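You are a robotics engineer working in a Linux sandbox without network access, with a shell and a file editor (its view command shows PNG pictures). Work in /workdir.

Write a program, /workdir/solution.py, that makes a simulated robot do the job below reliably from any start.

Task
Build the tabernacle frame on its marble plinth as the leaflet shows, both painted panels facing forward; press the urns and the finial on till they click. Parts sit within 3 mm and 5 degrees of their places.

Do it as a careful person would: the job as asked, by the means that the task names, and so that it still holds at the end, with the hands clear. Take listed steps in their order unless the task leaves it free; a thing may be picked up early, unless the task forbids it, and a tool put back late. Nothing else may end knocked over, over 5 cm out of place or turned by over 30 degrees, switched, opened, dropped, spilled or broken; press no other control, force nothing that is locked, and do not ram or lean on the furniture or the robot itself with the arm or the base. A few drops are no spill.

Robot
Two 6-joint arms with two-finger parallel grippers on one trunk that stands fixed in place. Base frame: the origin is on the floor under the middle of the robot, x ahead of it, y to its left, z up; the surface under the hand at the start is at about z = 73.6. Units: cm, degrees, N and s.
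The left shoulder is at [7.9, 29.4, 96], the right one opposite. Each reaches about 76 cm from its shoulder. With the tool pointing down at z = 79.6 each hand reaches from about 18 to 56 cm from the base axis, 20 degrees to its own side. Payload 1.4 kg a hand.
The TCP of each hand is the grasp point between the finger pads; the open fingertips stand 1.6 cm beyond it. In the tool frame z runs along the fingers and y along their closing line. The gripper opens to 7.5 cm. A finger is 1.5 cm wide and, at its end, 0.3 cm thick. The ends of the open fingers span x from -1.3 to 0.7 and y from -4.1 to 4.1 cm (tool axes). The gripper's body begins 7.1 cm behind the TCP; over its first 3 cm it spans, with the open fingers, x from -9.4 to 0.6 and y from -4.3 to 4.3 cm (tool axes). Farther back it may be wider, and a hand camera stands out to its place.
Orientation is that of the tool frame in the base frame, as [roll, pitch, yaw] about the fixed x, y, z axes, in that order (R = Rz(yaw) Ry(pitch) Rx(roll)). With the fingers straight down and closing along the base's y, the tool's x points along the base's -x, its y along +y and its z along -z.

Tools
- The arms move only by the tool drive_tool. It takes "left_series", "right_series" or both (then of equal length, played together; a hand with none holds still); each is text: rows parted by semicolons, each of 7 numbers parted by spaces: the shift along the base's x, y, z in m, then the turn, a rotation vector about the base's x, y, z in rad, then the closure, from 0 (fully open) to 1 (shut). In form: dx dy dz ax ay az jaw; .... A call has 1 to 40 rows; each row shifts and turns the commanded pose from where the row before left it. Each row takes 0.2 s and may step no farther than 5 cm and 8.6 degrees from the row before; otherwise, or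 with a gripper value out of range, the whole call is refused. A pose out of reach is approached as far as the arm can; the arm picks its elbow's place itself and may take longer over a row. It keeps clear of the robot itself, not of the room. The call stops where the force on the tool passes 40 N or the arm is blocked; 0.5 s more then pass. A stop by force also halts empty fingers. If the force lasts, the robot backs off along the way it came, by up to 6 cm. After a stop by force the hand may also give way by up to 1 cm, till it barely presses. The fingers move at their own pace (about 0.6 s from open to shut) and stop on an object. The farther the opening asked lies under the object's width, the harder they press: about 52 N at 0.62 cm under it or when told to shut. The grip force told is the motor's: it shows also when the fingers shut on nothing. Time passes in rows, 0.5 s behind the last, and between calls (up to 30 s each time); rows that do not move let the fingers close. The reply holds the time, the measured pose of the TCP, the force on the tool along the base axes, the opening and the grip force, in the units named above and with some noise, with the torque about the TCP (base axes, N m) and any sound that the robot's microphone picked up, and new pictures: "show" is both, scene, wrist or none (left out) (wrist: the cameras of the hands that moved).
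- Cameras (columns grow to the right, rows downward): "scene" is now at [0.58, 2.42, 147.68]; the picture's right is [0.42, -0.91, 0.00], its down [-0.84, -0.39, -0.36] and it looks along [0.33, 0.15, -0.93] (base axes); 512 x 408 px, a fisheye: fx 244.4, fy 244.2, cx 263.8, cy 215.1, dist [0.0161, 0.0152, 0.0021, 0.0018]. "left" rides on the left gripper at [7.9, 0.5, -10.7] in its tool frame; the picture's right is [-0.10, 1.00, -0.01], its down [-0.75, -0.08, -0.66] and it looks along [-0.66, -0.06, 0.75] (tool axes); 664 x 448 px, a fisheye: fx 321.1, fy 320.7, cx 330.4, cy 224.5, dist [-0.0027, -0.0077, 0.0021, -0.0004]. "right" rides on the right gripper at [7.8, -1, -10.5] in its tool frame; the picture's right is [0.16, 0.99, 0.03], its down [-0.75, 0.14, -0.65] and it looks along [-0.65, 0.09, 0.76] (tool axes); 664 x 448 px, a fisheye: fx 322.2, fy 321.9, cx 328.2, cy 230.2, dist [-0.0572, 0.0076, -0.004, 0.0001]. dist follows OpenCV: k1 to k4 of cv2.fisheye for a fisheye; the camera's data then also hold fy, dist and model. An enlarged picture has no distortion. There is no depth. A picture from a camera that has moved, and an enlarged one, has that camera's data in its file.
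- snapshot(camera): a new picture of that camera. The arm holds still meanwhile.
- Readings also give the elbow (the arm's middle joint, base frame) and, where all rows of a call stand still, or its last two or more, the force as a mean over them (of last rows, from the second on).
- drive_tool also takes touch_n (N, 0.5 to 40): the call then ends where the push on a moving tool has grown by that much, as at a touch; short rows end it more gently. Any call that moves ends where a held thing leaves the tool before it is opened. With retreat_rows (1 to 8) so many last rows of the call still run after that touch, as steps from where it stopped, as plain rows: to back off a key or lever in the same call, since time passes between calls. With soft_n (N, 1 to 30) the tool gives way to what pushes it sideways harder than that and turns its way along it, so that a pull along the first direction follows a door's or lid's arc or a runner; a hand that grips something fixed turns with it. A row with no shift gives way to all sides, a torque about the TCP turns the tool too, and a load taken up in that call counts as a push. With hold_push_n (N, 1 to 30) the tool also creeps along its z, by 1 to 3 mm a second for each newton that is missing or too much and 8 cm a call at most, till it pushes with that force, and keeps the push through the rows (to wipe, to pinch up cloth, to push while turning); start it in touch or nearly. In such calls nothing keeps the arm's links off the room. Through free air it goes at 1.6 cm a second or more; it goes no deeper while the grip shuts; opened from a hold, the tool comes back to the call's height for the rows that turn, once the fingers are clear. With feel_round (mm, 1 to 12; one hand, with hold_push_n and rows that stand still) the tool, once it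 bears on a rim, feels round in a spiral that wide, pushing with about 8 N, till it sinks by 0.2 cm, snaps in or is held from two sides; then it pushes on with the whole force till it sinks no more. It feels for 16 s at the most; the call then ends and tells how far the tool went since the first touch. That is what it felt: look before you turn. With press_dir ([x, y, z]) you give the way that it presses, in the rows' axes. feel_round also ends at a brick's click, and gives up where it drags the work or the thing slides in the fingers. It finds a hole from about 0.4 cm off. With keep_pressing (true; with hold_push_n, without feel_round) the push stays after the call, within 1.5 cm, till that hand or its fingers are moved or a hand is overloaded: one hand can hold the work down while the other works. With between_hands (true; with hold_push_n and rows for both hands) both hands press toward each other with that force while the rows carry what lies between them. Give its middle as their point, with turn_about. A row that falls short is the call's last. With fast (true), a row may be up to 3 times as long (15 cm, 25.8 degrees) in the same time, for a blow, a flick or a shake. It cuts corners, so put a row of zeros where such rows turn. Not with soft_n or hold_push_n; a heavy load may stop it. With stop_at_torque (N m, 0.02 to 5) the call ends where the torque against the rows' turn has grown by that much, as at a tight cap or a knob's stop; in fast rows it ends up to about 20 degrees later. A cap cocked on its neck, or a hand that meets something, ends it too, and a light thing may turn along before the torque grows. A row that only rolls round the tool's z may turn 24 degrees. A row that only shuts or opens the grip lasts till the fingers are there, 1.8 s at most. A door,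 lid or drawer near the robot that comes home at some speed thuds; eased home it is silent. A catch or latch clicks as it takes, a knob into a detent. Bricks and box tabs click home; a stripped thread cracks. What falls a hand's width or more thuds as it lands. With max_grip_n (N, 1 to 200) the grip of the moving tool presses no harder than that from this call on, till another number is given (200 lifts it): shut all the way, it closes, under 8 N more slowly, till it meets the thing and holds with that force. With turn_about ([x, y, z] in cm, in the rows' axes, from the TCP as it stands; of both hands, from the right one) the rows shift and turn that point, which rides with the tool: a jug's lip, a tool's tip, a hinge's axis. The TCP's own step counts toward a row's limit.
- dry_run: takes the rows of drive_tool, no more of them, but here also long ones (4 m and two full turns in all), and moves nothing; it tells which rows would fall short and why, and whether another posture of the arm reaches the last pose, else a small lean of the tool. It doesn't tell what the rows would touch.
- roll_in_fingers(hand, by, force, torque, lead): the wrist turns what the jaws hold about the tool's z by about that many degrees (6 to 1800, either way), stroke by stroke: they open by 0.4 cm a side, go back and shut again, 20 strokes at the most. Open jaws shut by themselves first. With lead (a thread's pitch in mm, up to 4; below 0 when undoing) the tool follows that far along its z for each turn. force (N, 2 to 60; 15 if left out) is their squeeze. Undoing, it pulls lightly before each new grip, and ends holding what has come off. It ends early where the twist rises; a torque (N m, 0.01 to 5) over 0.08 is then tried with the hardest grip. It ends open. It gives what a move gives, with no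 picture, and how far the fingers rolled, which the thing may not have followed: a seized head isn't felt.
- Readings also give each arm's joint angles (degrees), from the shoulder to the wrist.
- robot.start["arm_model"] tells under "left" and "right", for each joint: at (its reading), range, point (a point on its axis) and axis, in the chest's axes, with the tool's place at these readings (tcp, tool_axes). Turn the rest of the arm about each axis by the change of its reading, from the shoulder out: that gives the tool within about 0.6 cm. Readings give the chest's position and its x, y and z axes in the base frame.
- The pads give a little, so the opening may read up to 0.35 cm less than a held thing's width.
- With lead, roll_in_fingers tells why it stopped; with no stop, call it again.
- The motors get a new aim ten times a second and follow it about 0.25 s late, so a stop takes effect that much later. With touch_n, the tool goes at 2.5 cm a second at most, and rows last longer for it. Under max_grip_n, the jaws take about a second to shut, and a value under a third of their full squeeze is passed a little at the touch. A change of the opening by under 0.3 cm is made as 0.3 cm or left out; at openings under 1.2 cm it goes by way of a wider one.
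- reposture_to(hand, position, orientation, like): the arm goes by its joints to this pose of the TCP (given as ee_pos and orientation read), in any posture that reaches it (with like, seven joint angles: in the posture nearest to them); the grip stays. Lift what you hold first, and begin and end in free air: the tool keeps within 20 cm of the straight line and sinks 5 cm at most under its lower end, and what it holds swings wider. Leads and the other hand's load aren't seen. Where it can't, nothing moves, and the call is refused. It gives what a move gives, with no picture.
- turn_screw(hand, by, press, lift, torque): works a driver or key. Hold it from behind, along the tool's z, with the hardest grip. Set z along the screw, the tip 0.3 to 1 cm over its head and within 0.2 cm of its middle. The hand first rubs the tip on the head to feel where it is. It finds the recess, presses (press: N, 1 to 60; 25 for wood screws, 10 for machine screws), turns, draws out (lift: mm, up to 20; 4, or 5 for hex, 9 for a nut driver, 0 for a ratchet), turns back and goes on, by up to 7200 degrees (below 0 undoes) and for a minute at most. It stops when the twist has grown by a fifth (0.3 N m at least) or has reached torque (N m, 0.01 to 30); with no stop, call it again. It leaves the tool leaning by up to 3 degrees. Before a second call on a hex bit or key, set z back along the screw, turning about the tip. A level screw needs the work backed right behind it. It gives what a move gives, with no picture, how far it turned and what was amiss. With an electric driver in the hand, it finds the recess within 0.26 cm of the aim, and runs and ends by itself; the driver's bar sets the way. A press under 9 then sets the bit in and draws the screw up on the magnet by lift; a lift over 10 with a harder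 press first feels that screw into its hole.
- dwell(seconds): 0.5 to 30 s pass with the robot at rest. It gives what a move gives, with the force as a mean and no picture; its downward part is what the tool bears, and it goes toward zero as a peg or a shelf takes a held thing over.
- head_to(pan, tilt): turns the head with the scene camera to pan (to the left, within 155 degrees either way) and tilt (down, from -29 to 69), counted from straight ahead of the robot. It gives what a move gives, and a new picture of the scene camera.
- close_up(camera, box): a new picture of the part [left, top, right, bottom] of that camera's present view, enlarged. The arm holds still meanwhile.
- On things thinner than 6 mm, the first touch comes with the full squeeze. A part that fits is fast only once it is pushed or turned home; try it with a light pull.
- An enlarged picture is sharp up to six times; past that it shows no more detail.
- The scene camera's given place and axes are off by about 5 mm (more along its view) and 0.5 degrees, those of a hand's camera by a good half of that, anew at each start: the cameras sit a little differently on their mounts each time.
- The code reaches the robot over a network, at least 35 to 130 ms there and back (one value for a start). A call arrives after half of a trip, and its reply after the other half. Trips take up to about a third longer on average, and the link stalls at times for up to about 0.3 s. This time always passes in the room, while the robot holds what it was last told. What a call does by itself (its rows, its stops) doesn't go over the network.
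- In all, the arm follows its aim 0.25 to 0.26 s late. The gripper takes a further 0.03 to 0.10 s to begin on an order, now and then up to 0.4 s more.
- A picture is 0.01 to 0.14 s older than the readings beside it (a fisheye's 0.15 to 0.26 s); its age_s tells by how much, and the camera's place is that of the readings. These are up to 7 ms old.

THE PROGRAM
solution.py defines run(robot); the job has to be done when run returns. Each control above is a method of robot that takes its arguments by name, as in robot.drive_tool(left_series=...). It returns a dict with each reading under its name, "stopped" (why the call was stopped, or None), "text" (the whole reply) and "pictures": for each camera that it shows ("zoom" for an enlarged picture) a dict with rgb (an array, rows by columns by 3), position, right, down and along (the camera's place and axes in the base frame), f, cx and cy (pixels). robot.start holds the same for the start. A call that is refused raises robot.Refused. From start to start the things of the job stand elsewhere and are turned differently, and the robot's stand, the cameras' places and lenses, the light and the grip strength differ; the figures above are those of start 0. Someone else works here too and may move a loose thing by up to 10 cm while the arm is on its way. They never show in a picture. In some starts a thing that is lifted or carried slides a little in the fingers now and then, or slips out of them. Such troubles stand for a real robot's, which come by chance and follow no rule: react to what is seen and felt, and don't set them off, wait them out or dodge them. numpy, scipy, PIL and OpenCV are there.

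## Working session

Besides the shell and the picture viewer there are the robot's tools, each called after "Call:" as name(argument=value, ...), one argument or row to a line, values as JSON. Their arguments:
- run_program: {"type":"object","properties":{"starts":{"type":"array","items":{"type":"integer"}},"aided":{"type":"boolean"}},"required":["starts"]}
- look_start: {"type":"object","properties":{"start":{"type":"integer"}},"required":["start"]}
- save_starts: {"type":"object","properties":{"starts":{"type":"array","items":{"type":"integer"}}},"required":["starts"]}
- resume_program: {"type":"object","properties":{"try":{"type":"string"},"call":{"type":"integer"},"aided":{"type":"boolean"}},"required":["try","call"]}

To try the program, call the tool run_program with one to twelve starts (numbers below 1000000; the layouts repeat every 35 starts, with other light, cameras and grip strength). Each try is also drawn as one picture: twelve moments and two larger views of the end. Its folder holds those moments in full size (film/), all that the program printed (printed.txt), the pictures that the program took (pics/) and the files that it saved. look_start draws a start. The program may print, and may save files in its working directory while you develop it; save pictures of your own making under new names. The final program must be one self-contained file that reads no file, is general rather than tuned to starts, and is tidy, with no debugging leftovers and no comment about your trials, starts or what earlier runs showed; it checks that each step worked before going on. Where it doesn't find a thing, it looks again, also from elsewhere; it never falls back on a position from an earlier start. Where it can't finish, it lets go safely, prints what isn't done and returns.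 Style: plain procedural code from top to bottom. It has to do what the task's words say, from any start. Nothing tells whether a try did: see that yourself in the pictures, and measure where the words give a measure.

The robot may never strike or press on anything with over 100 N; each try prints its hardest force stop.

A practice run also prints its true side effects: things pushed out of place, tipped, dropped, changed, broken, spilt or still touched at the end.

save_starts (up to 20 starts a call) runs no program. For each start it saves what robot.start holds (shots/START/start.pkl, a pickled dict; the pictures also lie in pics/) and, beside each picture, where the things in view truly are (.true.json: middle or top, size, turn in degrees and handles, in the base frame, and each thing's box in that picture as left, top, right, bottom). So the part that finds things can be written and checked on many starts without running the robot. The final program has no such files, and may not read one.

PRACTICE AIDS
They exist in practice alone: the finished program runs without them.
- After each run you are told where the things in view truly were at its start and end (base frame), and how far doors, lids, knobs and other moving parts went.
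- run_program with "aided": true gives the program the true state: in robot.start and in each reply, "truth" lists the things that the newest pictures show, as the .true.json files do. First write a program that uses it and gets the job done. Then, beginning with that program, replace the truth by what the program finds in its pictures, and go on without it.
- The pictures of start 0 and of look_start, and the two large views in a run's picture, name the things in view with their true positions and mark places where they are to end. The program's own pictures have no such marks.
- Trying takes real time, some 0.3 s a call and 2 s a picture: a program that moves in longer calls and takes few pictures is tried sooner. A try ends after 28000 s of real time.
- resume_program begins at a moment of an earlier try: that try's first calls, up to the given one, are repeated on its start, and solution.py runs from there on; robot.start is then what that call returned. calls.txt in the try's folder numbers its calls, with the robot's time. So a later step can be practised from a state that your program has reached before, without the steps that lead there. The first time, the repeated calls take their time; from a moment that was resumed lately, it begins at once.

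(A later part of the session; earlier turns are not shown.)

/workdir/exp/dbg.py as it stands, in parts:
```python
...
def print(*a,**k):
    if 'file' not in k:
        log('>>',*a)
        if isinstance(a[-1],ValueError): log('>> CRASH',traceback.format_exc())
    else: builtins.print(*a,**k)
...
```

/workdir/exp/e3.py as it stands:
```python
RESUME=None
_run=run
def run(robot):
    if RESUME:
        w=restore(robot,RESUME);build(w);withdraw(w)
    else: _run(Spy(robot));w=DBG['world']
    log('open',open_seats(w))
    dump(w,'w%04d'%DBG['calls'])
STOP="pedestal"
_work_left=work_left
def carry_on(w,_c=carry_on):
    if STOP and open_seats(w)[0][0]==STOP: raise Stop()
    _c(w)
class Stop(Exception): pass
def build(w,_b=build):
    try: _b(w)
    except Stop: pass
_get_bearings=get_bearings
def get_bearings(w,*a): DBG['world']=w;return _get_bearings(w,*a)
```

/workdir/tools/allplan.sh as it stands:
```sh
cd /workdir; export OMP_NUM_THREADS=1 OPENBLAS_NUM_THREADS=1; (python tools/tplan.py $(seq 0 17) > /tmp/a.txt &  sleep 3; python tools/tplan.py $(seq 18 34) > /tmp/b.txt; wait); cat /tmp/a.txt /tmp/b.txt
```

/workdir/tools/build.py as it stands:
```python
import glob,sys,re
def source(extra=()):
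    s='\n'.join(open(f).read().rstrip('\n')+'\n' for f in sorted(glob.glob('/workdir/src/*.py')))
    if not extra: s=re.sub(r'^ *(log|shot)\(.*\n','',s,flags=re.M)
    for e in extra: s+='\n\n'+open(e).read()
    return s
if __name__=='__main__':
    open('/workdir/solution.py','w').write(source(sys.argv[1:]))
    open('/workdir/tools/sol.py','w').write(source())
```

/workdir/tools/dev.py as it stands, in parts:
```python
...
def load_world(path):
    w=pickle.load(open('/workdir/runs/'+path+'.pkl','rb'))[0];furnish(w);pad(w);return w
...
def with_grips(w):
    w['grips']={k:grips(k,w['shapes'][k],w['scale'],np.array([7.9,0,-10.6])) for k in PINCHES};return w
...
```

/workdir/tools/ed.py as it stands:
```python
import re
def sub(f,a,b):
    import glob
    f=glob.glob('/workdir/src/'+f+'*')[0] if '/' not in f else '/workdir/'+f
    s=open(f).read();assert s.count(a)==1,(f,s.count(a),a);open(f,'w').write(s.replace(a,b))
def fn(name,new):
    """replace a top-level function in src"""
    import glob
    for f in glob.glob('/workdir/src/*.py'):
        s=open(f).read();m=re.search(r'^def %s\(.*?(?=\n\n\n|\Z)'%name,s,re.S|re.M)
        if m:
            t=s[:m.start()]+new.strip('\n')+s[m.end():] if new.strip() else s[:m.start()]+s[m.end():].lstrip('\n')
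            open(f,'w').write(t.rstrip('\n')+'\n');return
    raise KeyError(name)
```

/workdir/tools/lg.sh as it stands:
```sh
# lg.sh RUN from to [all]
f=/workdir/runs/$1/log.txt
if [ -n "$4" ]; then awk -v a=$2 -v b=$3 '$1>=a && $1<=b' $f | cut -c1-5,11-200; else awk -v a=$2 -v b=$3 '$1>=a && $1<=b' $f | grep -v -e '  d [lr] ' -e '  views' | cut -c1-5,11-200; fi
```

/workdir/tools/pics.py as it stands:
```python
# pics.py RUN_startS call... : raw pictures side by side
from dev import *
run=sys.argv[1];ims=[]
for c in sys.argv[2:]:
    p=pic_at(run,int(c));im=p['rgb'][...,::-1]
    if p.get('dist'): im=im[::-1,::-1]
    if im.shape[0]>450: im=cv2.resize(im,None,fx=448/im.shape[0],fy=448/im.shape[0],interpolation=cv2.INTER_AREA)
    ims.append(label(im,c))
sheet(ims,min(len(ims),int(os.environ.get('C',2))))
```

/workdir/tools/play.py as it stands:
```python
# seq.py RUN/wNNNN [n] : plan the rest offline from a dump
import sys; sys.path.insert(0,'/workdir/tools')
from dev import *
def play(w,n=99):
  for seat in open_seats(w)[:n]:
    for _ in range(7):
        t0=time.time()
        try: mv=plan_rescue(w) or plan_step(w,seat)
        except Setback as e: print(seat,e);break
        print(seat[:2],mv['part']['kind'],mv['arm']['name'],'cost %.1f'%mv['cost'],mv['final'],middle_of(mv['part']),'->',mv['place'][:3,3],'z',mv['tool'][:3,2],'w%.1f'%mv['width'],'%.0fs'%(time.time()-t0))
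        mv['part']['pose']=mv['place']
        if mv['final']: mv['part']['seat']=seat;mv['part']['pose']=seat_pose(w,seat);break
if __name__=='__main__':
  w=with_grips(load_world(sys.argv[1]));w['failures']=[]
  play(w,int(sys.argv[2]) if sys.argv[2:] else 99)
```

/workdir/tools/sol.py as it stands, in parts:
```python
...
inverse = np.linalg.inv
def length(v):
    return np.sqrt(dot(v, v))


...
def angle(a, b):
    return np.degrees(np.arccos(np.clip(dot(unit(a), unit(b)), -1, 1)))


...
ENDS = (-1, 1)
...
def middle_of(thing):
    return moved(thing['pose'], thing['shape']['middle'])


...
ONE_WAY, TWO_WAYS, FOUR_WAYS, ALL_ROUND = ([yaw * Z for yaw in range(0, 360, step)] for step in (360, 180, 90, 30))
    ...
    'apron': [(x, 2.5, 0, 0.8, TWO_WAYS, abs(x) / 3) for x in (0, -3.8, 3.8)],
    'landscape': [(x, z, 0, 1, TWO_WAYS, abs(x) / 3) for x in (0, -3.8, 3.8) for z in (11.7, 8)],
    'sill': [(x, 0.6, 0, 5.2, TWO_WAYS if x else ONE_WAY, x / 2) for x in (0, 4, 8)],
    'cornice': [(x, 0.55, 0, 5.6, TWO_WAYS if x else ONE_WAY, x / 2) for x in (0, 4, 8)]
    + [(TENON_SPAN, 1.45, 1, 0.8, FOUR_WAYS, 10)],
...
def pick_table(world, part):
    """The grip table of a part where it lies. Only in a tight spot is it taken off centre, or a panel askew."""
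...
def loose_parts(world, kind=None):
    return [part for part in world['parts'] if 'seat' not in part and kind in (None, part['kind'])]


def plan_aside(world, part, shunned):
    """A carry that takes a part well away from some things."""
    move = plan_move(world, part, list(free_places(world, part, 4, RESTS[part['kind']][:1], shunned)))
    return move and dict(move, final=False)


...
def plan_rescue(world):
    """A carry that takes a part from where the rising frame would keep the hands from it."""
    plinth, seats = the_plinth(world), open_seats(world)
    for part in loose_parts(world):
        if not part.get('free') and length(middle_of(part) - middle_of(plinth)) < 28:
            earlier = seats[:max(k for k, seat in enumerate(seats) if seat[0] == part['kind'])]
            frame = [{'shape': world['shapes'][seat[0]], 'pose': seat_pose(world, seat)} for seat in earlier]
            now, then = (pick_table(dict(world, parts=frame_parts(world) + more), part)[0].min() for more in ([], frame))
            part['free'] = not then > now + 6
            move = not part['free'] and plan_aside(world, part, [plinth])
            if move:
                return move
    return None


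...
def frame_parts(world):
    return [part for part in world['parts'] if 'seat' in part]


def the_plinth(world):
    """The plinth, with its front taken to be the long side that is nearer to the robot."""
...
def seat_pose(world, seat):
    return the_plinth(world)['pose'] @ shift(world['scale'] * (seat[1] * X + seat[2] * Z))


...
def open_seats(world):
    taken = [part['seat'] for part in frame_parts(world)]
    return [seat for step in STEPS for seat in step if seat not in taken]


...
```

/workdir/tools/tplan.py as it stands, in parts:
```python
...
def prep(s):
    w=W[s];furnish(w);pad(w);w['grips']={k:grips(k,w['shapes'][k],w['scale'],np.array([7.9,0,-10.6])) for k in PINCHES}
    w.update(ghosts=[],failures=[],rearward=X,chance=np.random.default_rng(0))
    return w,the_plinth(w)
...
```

```bash
cd /workdir/tools && cat > e.py <<'EOF'
from ed import *
sub('80',"""    'landscape': [(x, z, 0, 1, TWO_WAYS, abs(x) / 3) for x in (0, -3.8, 3.8) for z in (11.7, 8)],
""","""    'landscape': [(x, z, 0, 1, TWO_WAYS, abs(x) / 3) for x in (0, -3.8, 3.8) for z in (11.7, 8)]
    + [(end * 4.3, 12.1, 0, 1, TWO_WAYS, 4) for end in ENDS],
""")
sub('80',"""        if not part.get('free') and length(middle_of(part) - middle_of(plinth)) < 28:
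""","""        if not part.get('free'):
""")
sub('80',"""    plinth, seats = the_plinth(world), open_seats(world)
    for part in loose_parts(world):""","""    seats = open_seats(world)
    for part in loose_parts(world):""")
sub('80',"plan_aside(world, part, [plinth])","plan_aside(world, part, [the_plinth(world)])")
EOF
python e.py && cd .. && python tools/build.py exp/dbg.py exp/e3.py && time bash tools/allplan.sh > /tmp/ap_b.txt 2>&1; diff <(sed 's/ [0-9]*s$//' /tmp/ap_a.txt) <(sed 's/ [0-9]*s$//' /tmp/ap_b.txt); cd tools; python play.py 043_start62/w0051; python play.py 041_start97/w0053
```

```text
28c28
< 27: l+l2 l2 - l2 l5 l6 l3 r2 r/+l2 l3 r8 l3 l4 lp16 - r11 r+r5
---
> 27: l+l2 l2 - l2 l5 l6 l3 r2 l38 l3 r8 l3 l4 lp16 - r11 r+r5
real	4m12.794s
user	7m15.796s
sys	0m22.772s
Traceback (most recent call last):
  File "/workdir/tools/play.py", line 15, in <module>
    play(w,int(sys.argv[2]) if sys.argv[2:] else 99)
    ~~~~^^^^^^^^^^^^^^^^^^^^^^^^^^^^^^^^^^^^^^^^^^^^
  File "/workdir/tools/play.py", line 8, in play
    try: mv=plan_rescue(w) or plan_step(w,seat)
            ~~~~~~~~~~~^^^
  File "/workdir/tools/sol.py", line 1747, in plan_rescue
    earlier = seats[:max(k for k, seat in enumerate(seats) if seat[0] == part['kind'])]
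                     ~~~^^^^^^^^^^^^^^^^^^^^^^^^^^^^^^^^^^^^^^^^^^^^^^^^^^^^^^^^^^^^^^
ValueError: max() iterable argument is empty
Traceback (most recent call last):
  File "/workdir/tools/play.py", line 15, in <module>
    play(w,int(sys.argv[2]) if sys.argv[2:] else 99)
    ~~~~^^^^^^^^^^^^^^^^^^^^^^^^^^^^^^^^^^^^^^^^^^^^
  File "/workdir/tools/play.py", line 8, in play
    try: mv=plan_rescue(w) or plan_step(w,seat)
            ~~~~~~~~~~~^^^
  File "/workdir/tools/sol.py", line 1747, in plan_rescue
    earlier = seats[:max(k for k, seat in enumerate(seats) if seat[0] == part['kind'])]
                     ~~~^^^^^^^^^^^^^^^^^^^^^^^^^^^^^^^^^^^^^^^^^^^^^^^^^^^^^^^^^^^^^^
ValueError: max() iterable argument is empty
```

```bash
cd /workdir/tools && cat > e.py <<'EOF'
from ed import *
sub('80',"""    seats = open_seats(world)
    for part in loose_parts(world):""","""    plinth, seats = the_plinth(world), open_seats(world)
    for part in loose_parts(world):""")
sub('80',"plan_aside(world, part, [the_plinth(world)])","plan_aside(world, part, [plinth])")
EOF
python e.py && cd .. && python tools/build.py exp/dbg.py exp/e3.py; cd tools; cat play.py; python play.py 043_start62/w0051; python play.py 041_start97/w0053; cat > t.py <<'EOF'
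from tplan import *
ws=[prep(27)[0]]+[with_grips(load_world(p)) for p in ['043_start62/w0051','041_start97/w0053']]
for w in ws:
    w['failures']=[];the_plinth(w)
    part=loose_parts(w,'landscape')[0];seats=open_seats(w)
    earlier = seats[:max(k for k, seat in enumerate(seats) if seat[0] == part['kind'])]
    frame = [{'shape': w['shapes'][seat[0]], 'pose': seat_pose(w, seat)} for seat in earlier]
    for more in ([],frame):
        c,t=pick_table(dict(w, parts=frame_parts(w) + more), part)
        for s in (0,1):
            k=c[s].argmin();tt=inverse(part['pose'])@t[s,k];y=tt[:3,1]
            print(len(more),s,c[s,k].round(),w['grips']['landscape'][2][k].round(1),'l%.0f y%.0f s%.0f'%(np.degrees(np.arcsin(abs(y[2]))),np.degrees(np.arcsin(abs(y[0]))),angle(tt[:3,2],-Z)),tt[:3,3])
EOF
python t.py
```

```text
# seq.py RUN/wNNNN [n] : plan the rest offline from a dump
import sys; sys.path.insert(0,'/workdir/tools')
from dev import *
def play(w,n=99):
  for seat in open_seats(w)[:n]:
    for _ in range(7):
        t0=time.time()
        try: mv=plan_rescue(w) or plan_step(w,seat)
        except Setback as e: print(seat,e);break
        print(seat[:2],mv['part']['kind'],mv['arm']['name'],'cost %.1f'%mv['cost'],mv['final'],middle_of(mv['part']),'->',mv['place'][:3,3],'z',mv['tool'][:3,2],'w%.1f'%mv['width'],'%.0fs'%(time.time()-t0))
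        mv['part']['pose']=mv['place']
        if mv['final']: mv['part']['seat']=seat;mv['part']['pose']=seat_pose(w,seat);break
if __name__=='__main__':
  w=with_grips(load_world(sys.argv[1]));w['failures']=[]
  play(w,int(sys.argv[2]) if sys.argv[2:] else 99)
('apron', 0) landscape left cost 30.7 False [ 61.21 -17.02  80.82] -> [ 44.65 -18.82  74.62] z [ 0.06 -0.98 -0.17] w0.9 13s
('apron', 0) apron left cost 17.1 True [59.16 14.09 76.3 ] -> [47.12 12.75 75.94] z [ 0.02 -0.34 -0.94] w0.8 1s
('pedestal', -7.5) pedestal left cost 7.9 True [34.6   3.74 77.  ] -> [44.83 19.47 76.51] z [-0. -0. -1.] w3.6 1s
('pedestal', 7.5) pedestal right cost 14.6 True [ 68.73 -25.39  77.  ] -> [49.4   6.03 76.51] z [ 0.63  0.11 -0.77] w0.8 0s
('sill', 0) sill left cost 7.3 True [31.09 37.85 75.19] -> [47.12 12.75 79.35] z [ 0. -0. -1.] w4.9 0s
('base', -7.5) base left cost 13.2 True [30.12  2.82 75.45] -> [44.83 19.47 80.49] z [-0.04 -0.   -1.  ] w2.9 0s
('base', 7.5) base left cost 13.6 True [ 31.56 -22.37  75.58] -> [49.4   6.03 80.49] z [ 0.28 -0.13 -0.95] w2.9 0s
('column', -7.5) column left cost 8.8 True [ 54.26 -11.02  80.15] -> [44.83 19.47 82.  ] z [ 0.51 -0.39 -0.77] w1.8 0s
('column', 7.5) column left cost 10.7 True [ 52.4  -17.52  80.15] -> [49.4   6.03 82.  ] z [ 0.2  -0.74 -0.64] w1.8 0s
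('landscape', 0) landscape left cost 9.9 True [ 44.65 -18.82  80.82] -> [47.12 12.75 79.73] z [ 0.61 -0.35 -0.71] w0.9 0s
('capital', -7.5) capital left cost 8.2 True [38.76 27.01 75.36] -> [44.83 19.47 91.81] z [ 0.1   0.14 -0.98] w2.8 0s
('capital', 7.5) capital right cost 13.7 True [ 56.96 -30.55  75.36] -> [49.4   6.03 91.81] z [ 0.56 -0.31 -0.77] w2.8 0s
('frieze', 0) frieze left cost 8.5 True [42.39 40.57 76.57] -> [47.12 12.75 92.22] z [-0.01  0.34 -0.94] w3.6 0s
('cornice', 0) cornice left cost 8.9 True [51.47 38.35 75.47] -> [47.12 12.75 94.31] z [ 0.04  0.34 -0.94] w5.3 0s
('pediment', 0) pediment left cost 21.5 True [62.3  48.3  76.76] -> [47.12 12.75 95.25] z [ 0.5   0.02 -0.87] w0.8 0s
('finial', 0) finial right cost 13.1 True [ 34.47 -13.18  75.57] -> [47.12 12.75 98.66] z [-0.43  0.18 -0.88] w1.9 0s
('urn', -8.3) urn right cost 23.4 False [ 38.26 -25.89  75.73] -> [38.04 -0.2  74.62] z [ 0.48  0.54 -0.69] w2.3 0s
('urn', -8.3) urn left cost 8.4 True [38.04 -0.2  76.27] -> [44.59 20.18 95.25] z [ 0.24  0.24 -0.94] w2.3 1s
('urn', 8.3) urn right cost 24.7 False [ 68.33 -16.59  75.73] -> [ 38.69 -13.43  74.62] z [ 0.71 -0.13 -0.69] w2.3 0s
('urn', 8.3) urn left cost 8.9 True [ 38.69 -13.43  76.27] -> [49.65  5.31 95.25] z [ 0.35 -0.35 -0.87] w2.3 0s
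('apron', 0) landscape left cost 29.9 False [ 60.97 -16.12  80.74] -> [ 44.51 -18.15  74.57] z [ 0.08 -0.98 -0.17] w0.9 11s
('apron', 0) apron left cost 9.4 True [58.5  14.87 76.24] -> [46.51 13.34 75.89] z [ 0.01 -0.17 -0.98] w0.8 1s
('pedestal', -7.5) pedestal left cost 8.0 True [34.16  4.19 76.94] -> [44.14 20.   76.45] z [-0. -0. -1.] w3.6 2s
('pedestal', 7.5) pedestal right cost 14.6 True [ 68.59 -24.35  76.94] -> [48.88  6.68 76.45] z [ 0.63  0.12 -0.77] w0.8 0s
('sill', 0) sill left cost 7.4 True [30.15 38.09 75.13] -> [46.51 13.34 79.28] z [ 0. -0. -1.] w4.9 0s
('base', -7.5) base left cost 13.2 True [29.72  3.18 75.4 ] -> [44.14 20.   80.41] z [-0.03  0.   -1.  ] w2.9 0s
('base', 7.5) base left cost 13.6 True [ 31.54 -21.87  75.52] -> [48.88  6.68 80.41] z [ 0.29 -0.13 -0.95] w2.9 0s
('column', -7.5) column left cost 8.8 True [ 53.96 -10.25  80.08] -> [44.14 20.   81.92] z [ 0.54 -0.35 -0.77] w1.8 1s
('column', 7.5) column left cost 10.5 True [ 52.2  -16.75  80.08] -> [48.88  6.68 81.92] z [ 0.23 -0.73 -0.64] w1.8 0s
('landscape', 0) landscape left cost 9.5 True [ 44.51 -18.15  80.74] -> [46.51 13.34 79.66] z [ 0.56 -0.32 -0.77] w0.9 0s
('capital', -7.5) capital left cost 8.3 True [37.95 27.42 75.31] -> [44.14 20.   91.69] z [ 0.1   0.14 -0.98] w2.8 0s
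('capital', 7.5) capital right cost 13.6 True [ 56.94 -29.64  75.31] -> [48.88  6.68 91.69] z [ 0.57 -0.3  -0.77] w2.8 0s
('frieze', 0) frieze left cost 8.6 True [41.37 40.97 76.52] -> [46.51 13.34 92.1 ] z [-0.02  0.34 -0.94] w3.6 0s
('cornice', 0) cornice left cost 8.9 True [50.45 38.89 75.41] -> [46.51 13.34 94.17] z [ 0.03  0.34 -0.94] w5.3 0s
('pediment', 0) pediment left cost 20.6 True [61.08 48.95 76.7 ] -> [46.51 13.34 95.12] z [ 0.13  0.63 -0.77] w2.3 0s
('finial', 0) finial right cost 12.4 True [ 34.29 -12.67  75.52] -> [46.51 13.34 98.51] z [-0.44  0.17 -0.88] w1.9 0s
('urn', -8.3) urn right cost 20.7 False [ 68.01 -15.61  75.68] -> [37.66  0.3  74.57] z [ 0.69 -0.2  -0.69] w2.2 0s
('urn', -8.3) urn left cost 8.4 True [37.66  0.3  76.22] -> [43.88 20.71 95.12] z [ 0.24  0.24 -0.94] w2.2 1s
('urn', 8.3) urn right cost 21.9 True [ 38.25 -25.27  75.68] -> [49.14  5.97 95.12] z [ 0.12  0.25 -0.96] w2.2 0s
0 0 13.0 5.6 l0 y0 s80 [-5.28  0.   11.62]
0 1 63.0 1.6 l9 y6 s46 [ 0.84 -0.51 11.85]
8 0 17.0 5.6 l0 y0 s80 [-5.28  0.   11.62]
8 1 63.0 1.6 l9 y6 s46 [ 0.84 -0.51 11.85]
0 0 12.0 5.6 l0 y0 s80 [-5.3   0.   11.67]
0 1 66.0 1.6 l9 y6 s46 [ 0.84 -0.51 11.9 ]
8 0 19.0 5.6 l0 y0 s80 [-5.3   0.4  11.67]
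8 1 66.0 1.6 l9 y6 s46 [ 0.84 -0.51 11.9 ]
0 0 12.0 2.8 l0 y0 s80 [-4.81  0.   11.25]
0 1 69.0 1.6 l9 y6 s46 [ 0.84 -0.51 11.85]
8 0 18.0 5.6 l0 y0 s80 [-5.28  0.4  11.62]
8 1 69.0 1.6 l9 y6 s46 [ 0.84 -0.51 11.85]
```

```bash
cd /workdir && sed -i 's/^STOP=.*/STOP=None/' exp/e3.py && python tools/build.py exp/dbg.py exp/e3.py
```

```text
(no output)
```

Call:
run_program(
  starts=[85,120,90,55,93,58,62],
)

```text
start 85: the program ran to its end; ended at 1034 s after 624 calls; force stops 0; side effects: none; picture: runs/046_start85/film.png
truly, at the start (base frame, cm): marble plinth middle [43.2, 15.2, 76.3], turned -31.0 degrees; blue pedestal middle [39.8, -12.2, 77.1], turned -176.0 degrees; column base middle [60.6, -3.2, 75.9], turned -53.0 degrees; red column middle [56.3, -14.4, 80.3], turned 113.0 degrees; column capital middle [62.2, -31.2, 75.5], turned -178.0 degrees; blue pedestal middle [48.6, 1.9, 77.1], turned -66.0 degrees; column base middle [41.3, -0.7, 75.9], turned -46.0 degrees; red column middle [54.3, -23.1, 80.3], turned 119.0 degrees; column capital middle [34.8, -34.0, 75.5], turned 138.0 degrees; blue apron panel middle [63.3, 9.6, 76.4], turned 90.0 degrees; gilt sill middle [58.6, 34.8, 75.3], turned 108.0 degrees; landscape panel middle [63.0, -22.6, 80.9], turned 156.0 degrees; blue frieze middle [49.2, 34.7, 76.7], turned 100.0 degrees; gilt cornice middle [38.4, 46.9, 75.6], turned -73.0 degrees; gilt pediment middle [70.6, 38.1, 76.9], turned -151.0 degrees; gilt urn middle [35.8, -17.2, 75.9], turned -13.0 degrees
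truly, at the end (base frame, cm): marble plinth middle [43.2, 15.2, 76.3], turned -31.0 degrees; red column middle [37.1, 18.9, 87.7], turned 155.0 degrees; column capital middle [37.2, 18.9, 91.6], turned -122.0 degrees; column base middle [37.1, 18.9, 81.8], turned -32.0 degrees; red column middle [49.3, 11.5, 87.7], turned 148.0 degrees; gilt sill middle [43.2, 15.2, 80.0], turned -31.0 degrees; landscape panel middle [43.2, 15.2, 86.1], turned -32.0 degrees; blue frieze middle [43.3, 15.2, 94.3], turned -32.0 degrees; gilt cornice middle [43.2, 15.2, 95.3], turned 148.0 degrees; gilt pediment middle [43.3, 15.1, 97.5], turned 148.0 degrees; gilt urn middle [35.8, -17.2, 75.9], turned -13.0 degrees; gilt urn middle [45.2, -13.5, 75.8], turned 84.0 degrees; red finial middle [72.6, -20.0, 75.7], turned 129.0 degrees

start 120: the program ran to its end; ended at 1114 s after 652 calls; force stops 0; side effects: none; picture: runs/046_start120/film.png
truly, at the start (base frame, cm): marble plinth middle [43.2, 15.2, 76.3], turned -31.0 degrees; blue pedestal middle [39.8, -12.2, 77.1], turned -176.0 degrees; column base middle [60.6, -3.2, 75.9], turned -53.0 degrees; red column middle [56.3, -14.4, 80.3], turned 113.0 degrees; column capital middle [62.2, -31.2, 75.5], turned -178.0 degrees; blue pedestal middle [48.6, 1.9, 77.1], turned -66.0 degrees; column base middle [41.3, -0.7, 75.9], turned -46.0 degrees; red column middle [54.3, -23.1, 80.3], turned 119.0 degrees; column capital middle [34.8, -34.0, 75.5], turned 138.0 degrees; blue apron panel middle [63.3, 9.6, 76.4], turned 90.0 degrees; gilt sill middle [58.6, 34.8, 75.3], turned 108.0 degrees; landscape panel middle [63.0, -22.6, 80.9], turned 156.0 degrees; blue frieze middle [49.2, 34.7, 76.7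], turned 100.0 degrees; gilt cornice middle [38.4, 46.9, 75.6], turned -73.0 degrees; gilt pediment middle [70.6, 38.1, 76.9], turned -151.0 degrees; gilt urn middle [35.8, -17.2, 75.9], turned -13.0 degrees
truly, at the end (base frame, cm): marble plinth middle [43.2, 15.2, 76.3], turned -31.0 degrees; red column middle [37.2, 18.9, 87.7], turned 149.0 degrees; column capital middle [37.2, 18.9, 91.6], turned -121.0 degrees; column base middle [37.2, 18.9, 81.8], turned -45.0 degrees; red column middle [49.3, 11.5, 87.7], turned 146.0 degrees; gilt sill middle [43.2, 15.1, 80.0], turned -32.0 degrees; landscape panel middle [43.3, 15.1, 86.1], turned -32.0 degrees; blue frieze middle [43.3, 15.1, 94.3], turned -31.0 degrees; gilt cornice middle [43.3, 15.1, 95.3], turned 148.0 degrees; gilt pediment middle [43.3, 15.0, 97.5], turned 149.0 degrees; gilt urn middle [35.8, -17.2, 75.9], turned -13.0 degrees; gilt urn middle [45.2, -13.5, 75.8], turned 84.0 degrees; red finial middle [72.6, -20.0, 75.7], turned 129.0 degrees

start 90: the program ran to its end; ended at 1325 s after 570 calls; force stops 0; side effects: none; picture: runs/046_start90/film.png
truly, at the start (base frame, cm): marble plinth middle [45.4, 15.0, 75.6], turned -2.0 degrees; blue pedestal middle [55.6, -33.3, 76.5], turned 71.0 degrees; column base middle [32.5, 1.7, 75.0], turned -11.0 degrees; red column middle [52.3, -13.5, 79.6], turned -124.0 degrees; blue pedestal middle [44.5, -33.0, 76.5], turned 21.0 degrees; column base middle [32.7, -35.0, 75.3], turned 15.0 degrees; red column middle [52.1, -19.7, 79.6], turned 139.0 degrees; column capital middle [37.4, -11.7, 74.9], turned 93.0 degrees; blue apron panel middle [61.7, 10.4, 75.8], turned 87.0 degrees; gilt sill middle [36.9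, 41.1, 74.7], turned -104.0 degrees; landscape panel middle [61.8, -20.2, 80.2], turned -144.0 degrees; blue frieze middle [50.8, 36.4, 76.0], turned 81.0 degrees; gilt cornice middle [59.8, 42.7, 75.0], turned -89.0 degrees; gilt urn middle [28.4, -21.4, 74.4], turned 158.0 degrees; gilt urn middle [57.9, -9.1, 75.2], turned -24.0 degrees; red finial middle [60.1, 2.8, 75.1], turned 108.0 degrees
truly, at the end (base frame, cm): marble plinth middle [45.4, 14.9, 75.6], turned -3.0 degrees; blue pedestal middle [38.5, 14.8, 79.5], turned 91.0 degrees; column base middle [53.6, 15.1, 81.2], turned 69.0 degrees; red column middle [52.3, -13.5, 79.6], turned -124.0 degrees; red column middle [52.1, -19.7, 79.6], turned 139.0 degrees; column capital middle [37.4, -11.7, 74.9], turned 93.0 degrees; blue apron panel middle [45.3, 14.9, 77.1], turned -2.0 degrees; gilt sill middle [45.5, 14.7, 80.0], turned 180.0 degrees; landscape panel middle [61.8, -20.2, 80.2], turned -144.0 degrees; blue frieze middle [50.8, 36.4, 76.0], turned 81.0 degrees; gilt cornice middle [59.8, 42.7, 75.0], turned -89.0 degrees; gilt pediment middle [71.1, 37.0, 76.2], turned -6.0 degrees; gilt urn middle [28.4, -21.4, 74.4], turned 158.0 degrees; gilt urn middle [57.9, -9.1, 75.2], turned -24.0 degrees

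start 55: the program ran to its end; ended at 1570 s after 782 calls; force stops 1, the hardest at 50 N; side effects: none; picture: runs/046_start55/film.png
truly, at the start (base frame, cm): marble plinth middle [45.4, 15.0, 75.6], turned -2.0 degrees; blue pedestal middle [55.6, -33.3, 76.5], turned 71.0 degrees; column base middle [32.5, 1.7, 75.0], turned -11.0 degrees; red column middle [52.3, -13.5, 79.6], turned -124.0 degrees; blue pedestal middle [44.5, -33.0, 76.5], turned 21.0 degrees; column base middle [32.7, -35.0, 75.3], turned 15.0 degrees; red column middle [52.1, -19.7, 79.6], turned 139.0 degrees; column capital middle [37.4, -11.7, 74.9], turned 93.0 degrees; blue apron panel middle [61.7, 10.4, 75.8], turned 87.0 degrees; gilt sill middle [36.9, 41.1, 74.7], turned -104.0 degrees; landscape panel middle [61.8, -20.2, 80.2], turned -144.0 degrees; blue frieze middle [50.8, 36.4, 76.0], turned 81.0 degrees; gilt cornice middle [59.8, 42.7, 75.0], turned -89.0 degrees; gilt pediment middle [71.1, 37.0, 76.2], turned -6.0 degrees; gilt urn middle [28.4, -21.4, 74.4], turned 158.0 degrees; gilt urn middle [57.9, -9.1, 75.2], turned -24.0 degrees
truly, at the end (base frame, cm): marble plinth middle [45.4, 15.0, 75.6], turned -2.0 degrees; red column middle [38.5, 15.2, 86.9], turned 124.0 degrees; gilt sill middle [45.5, 15.0, 79.4], turned 178.0 degrees; landscape panel middle [45.5, 14.9, 85.3], turned -2.0 degrees; gilt cornice middle [45.6, 14.9, 94.4], turned 177.0 degrees; gilt pediment middle [45.7, 14.9, 96.6], turned -3.0 degrees; gilt urn middle [53.3, 14.6, 96.1], turned 130.0 degrees; gilt urn middle [37.8, 15.3, 96.1], turned -153.0 degrees; red finial middle [45.7, 14.9, 99.3], turned 121.0 degrees

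start 93: the program ran to its end; ended at 795 s after 406 calls; force stops 0; side effects: none; picture: runs/046_start93/film.png
truly, at the start (base frame, cm): marble plinth middle [54.4, 8.0, 76.2], turned -89.0 degrees; blue pedestal middle [50.8, -39.3, 77.1], turned 105.0 degrees; column base middle [43.6, -39.8, 75.9], turned 180.0 degrees; red column middle [58.5, -18.7, 80.3], turned -100.0 degrees; column capital middle [70.2, -34.9, 75.5], turned -133.0 degrees; column base middle [46.1, -1.2, 75.9], turned 169.0 degrees; red column middle [59.7, -26.0, 80.3], turned -95.0 degrees; column capital middle [39.6, 1.6, 75.5], turned 146.0 degrees; blue apron panel middle [66.0, 8.6, 76.4], turned 95.0 degrees; gilt sill middle [57.4, 34.9, 75.3], turned 80.0 degrees; landscape panel middle [69.4, -22.5, 80.9], turned -49.0 degrees; blue frieze middle [47.5, 33.2, 76.6], turned -106.0 degrees; gilt cornice middle [39.5, 34.1, 75.6], turned 85.0 degrees; gilt pediment middle [43.4, 13.4, 76.8], turned 153.0 degrees; gilt urn middle [66.2, -1.9, 75.8], turned -139.0 degrees; gilt urn middle [47.2, -11.1, 75.8], turned -8.0 degrees
truly, at the end (base frame, cm): marble plinth middle [54.4, 8.0, 76.2], turned -89.0 degrees; blue pedestal middle [54.2, 15.1, 79.0], turned -179.0 degrees; column base middle [43.6, -39.8, 75.9], turned 180.0 degrees; red column middle [58.5, -18.7, 80.3], turned -100.0 degrees; column capital middle [52.2, -34.4, 75.5], turned -90.0 degrees; blue pedestal middle [79.8, -26.5, 77.1], turned -2.0 degrees; column base middle [46.1, -1.2, 75.9], turned 169.0 degrees; red column middle [59.7, -26.0, 80.3], turned -95.0 degrees; column capital middle [39.6, 1.6, 75.5], turned 146.0 degrees; blue apron panel middle [54.4, 7.9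, 77.7], turned -89.0 degrees; gilt sill middle [57.4, 34.9, 75.3], turned 80.0 degrees; landscape panel middle [67.1, -14.3, 80.9], turned 30.0 degrees; blue frieze middle [47.5, 33.2, 76.6], turned -106.0 degrees; gilt cornice middle [39.5, 34.1, 75.6], turned 85.0 degrees; gilt pediment middle [43.4, 13.4, 76.8], turned 153.0 degrees; gilt urn middle [61.5, -33.7, 75.8], turned -106.0 degrees

start 58: the program ran to its end; ended at 1506 s after 865 calls; force stops 0; side effects: none; picture: runs/046_start58/film.png
truly, at the start (base frame, cm): marble plinth middle [54.4, 8.0, 76.2], turned -89.0 degrees; blue pedestal middle [50.8, -39.3, 77.1], turned 105.0 degrees; column base middle [43.6, -39.8, 75.9], turned 180.0 degrees; red column middle [58.5, -18.7, 80.3], turned -100.0 degrees; column capital middle [70.2, -34.9, 75.5], turned -133.0 degrees; column base middle [46.1, -1.2, 75.9], turned 169.0 degrees; red column middle [59.7, -26.0, 80.3], turned -95.0 degrees; column capital middle [39.6, 1.6, 75.5], turned 146.0 degrees; blue apron panel middle [66.0, 8.6, 76.4], turned 95.0 degrees; gilt sill middle [57.4, 34.9, 75.3], turned 80.0 degrees; landscape panel middle [69.4, -22.5, 80.9], turned -49.0 degrees; blue frieze middle [47.5, 33.2, 76.6], turned -106.0 degrees; gilt cornice middle [39.5, 34.1, 75.6], turned 85.0 degrees; gilt pediment middle [43.4, 13.4, 76.8], turned 153.0 degrees; gilt urn middle [66.2, -1.9, 75.8], turned -139.0 degrees; gilt urn middle [47.2, -11.1, 75.8], turned -8.0 degrees
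truly, at the end (base frame, cm): marble plinth middle [54.4, 8.0, 76.2], turned -89.0 degrees; blue pedestal middle [54.3, 15.1, 79.0], turned -179.0 degrees; column base middle [54.5, 0.8, 81.8], turned -136.0 degrees; red column middle [54.3, 15.1, 87.6], turned -73.0 degrees; column base middle [54.3, 15.1, 81.8], turned -167.0 degrees; red column middle [54.6, 0.8, 87.6], turned -58.0 degrees; column capital middle [54.3, 15.1, 91.6], turned -178.0 degrees; gilt sill middle [54.4, 8.0, 80.0], turned -89.0 degrees; landscape panel middle [54.4, 8.0, 86.0], turned -89.0 degrees; blue frieze middle [54.4, 7.9, 94.3], turned -89.0 degrees; gilt cornice middle [54.4, 7.9, 95.3], turned 91.0 degrees; gilt pediment middle [54.4, 7.9, 97.5], turned 91.0 degrees; gilt urn middle [66.2, -1.9, 75.8], turned -139.0 degrees; gilt urn middle [54.3, 15.8, 97.1], turned 92.0 degrees; red finial middle [54.4, 7.9, 100.2], turned -165.0 degrees

start 62: the program ran to its end; ended at 1445 s after 751 calls; force stops 0; side effects: none; picture: runs/046_start62/film.png
truly, at the start (base frame, cm): marble plinth middle [46.9, 13.5, 76.5], turned -71.0 degrees; blue pedestal middle [34.5, 4.3, 77.3], turned 2.0 degrees; column base middle [30.0, 3.4, 75.7], turned -58.0 degrees; red column middle [54.2, -10.2, 80.5], turned 149.0 degrees; column capital middle [38.4, 27.6, 75.7], turned -35.0 degrees; column base middle [31.7, -21.7, 75.8], turned -175.0 degrees; red column middle [52.4, -16.7, 80.5], turned 172.0 degrees; column capital middle [57.1, -29.6, 75.7], turned 152.0 degrees; blue apron panel middle [58.9, 15.0, 76.6], turned 93.0 degrees; gilt sill middle [30.7, 38.3, 75.5], turned 91.0 degrees; landscape panel middle [61.2, -16.1, 81.1], turned -86.0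 degrees; blue frieze middle [41.9, 41.1, 76.9], turned 92.0 degrees; gilt cornice middle [51.0, 39.0, 75.8], turned -95.0 degrees; gilt pediment middle [61.6, 49.0, 77.1], turned 92.0 degrees; gilt urn middle [38.4, -25.1, 76.0], turned -19.0 degrees; gilt urn middle [68.3, -15.6, 76.0], turned -91.0 degrees
truly, at the end (base frame, cm): marble plinth middle [46.9, 13.5, 76.5], turned -71.0 degrees; column base middle [44.6, 20.1, 82.0], turned -157.0 degrees; red column middle [44.6, 20.1, 87.8], turned 177.0 degrees; red column middle [49.3, 6.7, 87.8], turned -110.0 degrees; gilt sill middle [46.9, 13.4, 80.2], turned -71.0 degrees; landscape panel middle [46.9, 13.4, 86.2], turned -71.0 degrees; blue frieze middle [47.0, 13.3, 94.4], turned -70.0 degrees; gilt cornice middle [47.0, 13.3, 95.4], turned 110.0 degrees; gilt pediment middle [47.1, 13.3, 97.6], turned 110.0 degrees; gilt urn middle [44.3, 20.7, 97.2], turned 21.0 degrees; gilt urn middle [49.6, 6.0, 97.2], turned 94.0 degrees; red finial middle [47.1, 13.3, 100.3], turned -134.0 degrees
```

```bash
cd /workdir && python tools/sum.py 046 | cut -c1-1800
```

```text
046_start120: {12 miss } +apron/l(63 m0.93 s0.3) apron/l pedes/l pedes/l~ sill/l base/l base/r colum/r colum/r +lands/r lands/l** capit/r* capit/r friez/l corni/l~* pedim/l~
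   [561 Setback: no hand can bring the finial to its seat] {571 miss }
   [571 Setback: no hand can bring the finial to its seat] {580 miss }
   [580 Setback: no hand can bring the finial to its seat] {589 miss }
   [589 Setback: no hand can bring the finial to its seat] {598 miss }
   [598 Setback: no hand can bring the finial to its seat] {607 miss }
   [607 Setback: no hand can bring the finial to its seat] {616 miss }
   [616 Setback: no hand can bring the finial to its seat] {625 miss }
   [625 Setback: no hand can bring the finial to its seat] {634 miss }
   [634 Setback: no hand can bring the finial to its seat] {643 miss }
   [643 Setback: no hand can bring the finial to its seat] {652 miss }
   [652 Setback: no hand can bring the finial to its seat]
   [652 Not done: the finial is not in place; the urn is not in place; the urn is not in place] 
  END 652 1357s open [('finial', 0, 25.4, 0.9), ('urn', -8.3, 21.8, 0.9), ('urn', 8.3, 21.8, 0.9)]
046_start55: {12 miss capital} {50 miss capital} {52 miss } +apron/l(78 m0.98 s0.3) apron/l pedes/r pedes/rp~*~*~*~~ sill/l base/r {229 miss } base/l +base/r
   [263 Setback: the right arm was stopped in row 2 (right hand): the force on the tool passed its limit at 50 N (t] {278 miss } +base/r base/rp(310 m0.83 s0.5)~ colum/r colum/l +lands/r lands/l capit/l +capit/r capit/l friez/l corni/lp pedim/l(610 m0.95 s0.3)~ +finia/r finia/l <686 snap> P15 urn/l <725 snap> P15 urn/r <767 snap> P18 {782 miss }
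   [782 The frame is built.] 
  END 782 1898s open []
046_start58: {12 miss pedestal} {50 miss pedestal} {52 miss } +apron/l apron/l pedes/rp~*~*~~~ +lands/r pedes/rp
   [216 Setback: the right arm cannot reach that far] {226 miss } pedes/rp
   [230 Setback: the right arm cannot reach that far] {240 miss } pedes/rp
   [252 Setback: the grip on the pedestal no longer suits its seat]
   [266 Setback: the pedestal did not stay where it was put] {276 miss } pedes/rp sill/l base/l~* base/r colum/r*** colum/r +lands/r lands/l(510 m0.94 s0.5)(513 m0.96 s0.7) capit/l capit/r friez/l corni/lp pedim/lp finia/l <723 snap> P18 urn/l <769 snap> P18
   [774 Setback: no hand can bring the urn to its seat] {784 miss }
   [784 Setback: no hand can bring the urn to its seat] {793 miss }
   [793 Setback: no hand can bring the urn to its seat] {802 miss }
   [802 Setback: no hand can bring the urn to its seat] {811 miss }
   [811 Setback: no hand can bring the urn to its seat] {820 miss }
   [820 Setback: no hand can bring the urn to its seat] {829 miss }
   [829 Setback: no hand can bring the urn to its seat] {838 miss }
   [838 Setback: no hand can bring the urn to its seat] {847 miss }
   [847 Setback: no hand can bring the urn to its seat] {856 miss }
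   [856 Setback: no hand can bring the urn to its seat] {865 miss }
   [865 Setback: no hand can bring the urn to its seat]
   [865 Not done: the urn is not in place] 
  END 865 1823s open [('urn', 8.3, 21.8, 0.9)]
046_start62: {12 miss urn} {50 miss urn} {52 miss } +lands/l
   [65 Setback: the left hand is held up] {90 miss } +apron/l apron/l pedes/l pedes/rp sill/l(223 m0.99 s0.5) base/l base/l colum/l colum/r lands/l capit/l capit/r {432 miss } capit/r {434 miss } capit/r friez/l* corni/l pedim/lp(540 m0.97 s0.3) finia/r <605 snap> P15 +urn/r urn/l <674 snap> P12 +urn/r urn/l <736 snap> P9 {751 miss }
   [751 The frame is built.] 
  END 751 1739s open []
046_start85: {12 miss } +apron/l apron/l pedes/l pedes/l~*~*~ sill/l base/l base/r~ colum/r colum/r +lands/r lands/l capit/r capit/r~~ friez/l corni/l pedim/l~
   [533 Setback: no hand can bring the finial to its seat] {543 miss }
   [543 Setback: no hand can bring the finial to its seat] {552 miss }
   [552 Setback: no hand can bring the finial to its seat] {561 miss }
   [561 Setback: no hand can bring the finial to its seat] {570 miss }
   [570 Setback: no hand can bring the finial to its seat] {579 miss }
   [579 Setback: no hand can bring the finial to its seat] {588 miss }
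   [588 Setback: no hand can bring the finial to its seat] {597 miss }
   [597 Setback: no hand can bring the finial to its seat] {606 miss }
   [606 Setback: no hand can bring the finial to its seat] {615 miss }
   [615 Setback: no hand can bring the finial to its seat] {624 miss }
   [624 Setback: no hand can bring the finial to its seat]
   [624 Not done: the finial is not in place; the urn is not in place; the urn is not in place] 
  END 624 1240s open [('finial', 0, 25.4, 0.9), ('urn', -8.3, 21.8, 0.9), ('urn', 8.3, 21.8, 0.9)]
046_start90: {12 miss capital} {52 miss capital} {54 miss } +apron/l apron/l pedes/r pedes/rp~***~*~~ sill/l base/r base/l <308 thud, thud>
   [312 Setback: the base does not sit on its seat] {322 miss pedestal, base} {324 miss pedestal, base} {327 miss pedestal, base} {329 miss pedestal, base} {332 miss pedestal, base} {334 miss pedestal, base} {337 miss pedestal, base}
   [337 Setback: the pedestal is not in sight] {347 miss pedestal, base} {349 miss pedestal, base} {352 miss pedestal, base} {355 miss pedestal, base} {358 miss pedestal, base} {360 miss pedestal, base} {362 miss pedestal, base}
   [362 Setback: the pedestal is not in sight] {372 miss pedestal, base} {374 miss pedestal, base} {377 miss pedestal, base} {379 miss pedestal, base} {382 miss pedestal, base} {384 miss pedestal, base} {387 miss pedestal, base}
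   [387 Setback: the pedestal is not in sight] {397 miss pedestal, base} {399 miss pedestal, base} {402 miss pedestal, base} {405 miss pedestal, base} {408 miss pedestal, base} {410 miss pedestal, base} {412 miss pedestal, base}
   [412 Setback: the pedestal is not in sight] {422 miss pedestal, base} {424 miss pedestal, base} {427 miss pedestal, base} {430 miss pedestal, base} {433 miss pedestal, base} {436 miss pedestal, base} {439 miss pedestal, base}
   [439 Setback: the pedestal is not in sight] {449 miss pedestal, base} {451 miss pedestal, base} {454 miss pedestal, base} {457 miss pedestal, base} {460 miss pedestal, base} {462 miss pedestal, base} {465 miss pedestal, base}
   [465 Setback: the pedestal is not in sight] {475 miss pedestal, base} {477 miss pedestal, base} {480 miss pedestal, base} {483 miss pedestal, base} {486 miss pedestal, base} {488 miss pedestal, base} {491 miss pedestal, base}
   [491 Setback: the pedestal is not in sight] {501 miss pedestal, base} {503 miss pedestal, base} {506 miss pedestal, base} {508 miss pedestal, base} {511 miss pedestal, base} {514 miss pedestal, base} {517 miss pedestal, base}
   [517 Setback: the pedestal is not in sight] {527 miss pedestal, base} {529 miss pedestal, base} {532 miss pedestal, base} {535 miss pedestal, base} {538 miss pedestal, base} {540 miss pedestal, base} {542 miss pedestal, base}
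   [542 Setback: the pedestal is not in sight] {552 miss pedestal, base} {554 miss pedestal, base} {557 miss pedestal, base} {560 miss pedestal, base} {563 miss pedestal, base} {566 miss pedestal, base} {569 miss pedestal, base}
   [569 Setback: the pedestal is not in sight]
   [570 Not done: the pedestal is not in place; the base is not in place; the base is not in place; the column is n] 
  END 570 1265s open [('pedestal', -7.5, 2, 1.2), ('base', -7.5, 6.2, 0.8), ('base', 7.5, 6.2, 0.8), ('co
046_start93: {12 miss landscape, pedestal} {49 miss pedestal} {51 miss } +urn/r +apron/l apron/l pedes/rp~*~*~*~*~*~*~*~*~ +lands/r pedes/rp
   [290 Setback: the fingers missed the pedestal] {305 miss } +capit/r
   [327 Setback: no hand can bring the pedestal to its seat] {337 miss } pedes/rp
   [342 Setback: the right arm cannot reach that far] {352 miss }
   [352 Setback: no hand can bring the pedestal to its seat] {361 miss }
   [361 Setback: no hand can bring the pedestal to its seat] {370 miss }
   [370 Setback: no hand can bring the pedestal to its seat] {379 miss }
   [379 Setback: no hand can bring the pedestal to its seat] {388 miss }
   [388 Setback: no hand can bring the pedestal to its seat] {397 miss }
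   [397 Setback: no hand can bring the pedestal to its seat] {406 miss }
   [406 Setback: no hand can bring the pedestal to its seat]
   [406 Not done: the pedestal is not in place; the sill is not in place; the base is not in place; the base is not] 
  END 406  942s open [('pedestal', 7.5, 2, 1.2), ('sill', 0, 5, 2), ('base', -7.5, 6.2, 0.8), ('base', 7.
```

```bash
cd /workdir; cd tools; bash lg.sh 046_start90 285 312 all | cut -c1-190
```

```text
 285        d l F 4 [ 0.2   0.25 -0.49] miss [-0.13  0.12 -0.07] 0.7 [-2.  2.  1.] [ 49.  57.  73.  61. 102.  19.] 
 286        d l F 4 [ 0.13 -0.12  0.07] miss [ 0.11 -0.04 -0.12] 0.1 [-4.  4.  1.] [ 49.  58.  72.  61. 103.  19.] 
 287        d l F 4 [-0.11  0.04  0.12] miss [ 0.09 -0.05 -0.12] 0.1 [ 0.  0. -0.] [ 49.  58.  72.  61. 103.  19.] 
 288        d l F 3 [0. 0. 0.] miss [-0.03  0.02 -0.03] 0.1 [ 2. -3.  0.] [ 49.  57.  72.  61. 103.  19.] 
 289        d l F 7 [0.03 0.03 3.54] miss [-0.15  0.22 -0.44] 0.5 [-0.  0. -1.] [ 49.  54.  71.  66. 103.  19.] 
 290        d l F 3 [0. 0. 0.] miss [0. 0. 0.] 0.0 [-0.  0. -1.] [ 49.  54.  71.  66. 103.  19.] 
 291    look left [ 49.  54.  71.  66. 103.  19.] m0.84 d0.23 a0.20
 292    views [array([ 0.95, 66.03]), array([ 0.71, 43.83])] [0.66 0.69 0.79] 3
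 292    held base m0.85 [ 0.01 -0.03 -0.07] [0.23 1.25 0.08] w 2.84
 294        d l F 48 [19.91 12.56  5.47] miss [ 0.07 -0.23  0.78] 0.8 [-3.  1.  1.] [ 4. 57. 58. 68. 62. 92.] 
 295    look left [ 4. 57. 58. 69. 62. 92.] m0.87 d0.10 a0.08
 296    views [array([ 0.97, 66.03]), array([ 0.83, 60.86])] [0.62 0.61] 2
 296    held base m0.90 [ 0. -0.  0.] [ 0. -0.  0.] w 2.84
 297        d l F 13 [ 0.03  0.34 -2.63] miss [ 0.24  0.06 -0.03] 0.8 [-2. -0.  0.] [ 3. 59. 61. 64. 61. 92.] 
 298    look left [ 3. 59. 61. 64. 61. 92.] m0.91 d0.05 a0.28
 299    views [array([ 0.98, 66.03]), array([ 0.84, 60.16])] [0.82 0.74] 2
 299    held base m0.91 [-0. -0.  0.] [-0. -0. -0.] w 2.84
 300        d l F 13 [-0.3 -0.2 -0.4] miss [-0.02  0.06  0.17] 0.3 [0. 0. 1.] [ 4. 59. 61. 64. 61. 91.] 
 301    look left [ 4. 59. 60. 64. 61. 91.] m0.92 d0.08 a0.28
 302    views [array([ 0.98, 66.03]), array([ 0.82, 60.46])] [0.88 0.83] 2
 302    held base m0.91 [-0. -0.  0.] [ 0. -0. -0.] w 2.84
 302      hov [0. 0. 0.] [-0.01  0.09  0.18] [-0.   0.1 -0.2] sight 46
 303        d l T 9 [ 0.01 -0.03 -1.41] miss [ 0.02 -0.04  0.13] 0.3 [-0.  0.  2.] [ 4. 60. 62. 62. 61. 91.] 
 303      low -0.05 [0.02 0.05 0.09] [-0.1 -0.1 -0.3] [-0.  0.  2.]
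 304        d l T 5 [-0.   -0.   -0.35] miss [ 0.03 -0.03  0.46] 0.3 [-2.  0.  2.] [ 4. 60. 62. 62. 61. 91.] 
 304      low -0.40 [0.03 0.06 0.07] [-0.1 -0.1 -0.3] [-2.  0.  2.]
 305        d l F 4 [ 0.03 -0.03  0.46] miss [-0.   -0.01  0.02] 0.0 [2. 0. 1.] [ 4. 60. 62. 62. 61. 91.] 
 306        d l F 3 [0. 0. 0.] miss [-0.01 -0.09 -0.02] 0.2 [-3.  0.  1.] [ 4. 60. 62. 62. 61. 91.] 
 307        d l F 3 [0. 0. 0.] miss [ 0.02 -0.37  0.58] 1.8 [1. 0. 1.] [ 4. 60. 62. 62. 59. 91.] 
 308     ! None ['heard: thud, thud']
 308        d l F 12 [0.09 1.71 4.24] miss [-0.4   0.08 -1.56] 2.1 [-1. -0. -2.] [ 2. 58. 58. 69. 60. 89.] 
 309    look left [ 2. 58. 59. 69. 60. 89.] m0.55 d0.48 a0.70
 310     seen [ 0.07 -0.15 -0.15 -0.14] [0.05 0.03 0.01] [-0.14  0.35  0.  ] 1 1
 311        d l F 38 [-25.3    7.5   51.07] miss [0.36 0.27 0.25] 0.8 [1. 1. 1.] [ 10. -34.  74.  50.  83.   0.] 
 312     seen [ 0.09 -0.13 -0.13 -0.12] [ 0.02 -0.04  0.  ] [0.33 0.11 0.  ] 0 1
 312  >> Setback: the base does not sit on its seat
```

```bash
cd /workdir/tools && python pics.py 046_start90 301 309 && ls ../runs/046_start90/pics | sed -n '1,400p' | grep -E "^(30[0-9]|31[0-2])" ; sed -n 305,310p ../runs/046_start90/calls.txt | cut -c1-400
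```

```text
301_right.json
301_right.png
302_zoom.json
302_zoom.png
304_right.json
304_right.png
305_zoom.json
305_zoom.png
307_right.json
307_right.png
308_zoom.json
308_zoom.png
305 615.4 s drive_tool
306 616.6 s drive_tool
307 618.1 s drive_tool
308 621.0 s drive_tool
309 621.1 s snapshot
310 621.8 s close_up
```

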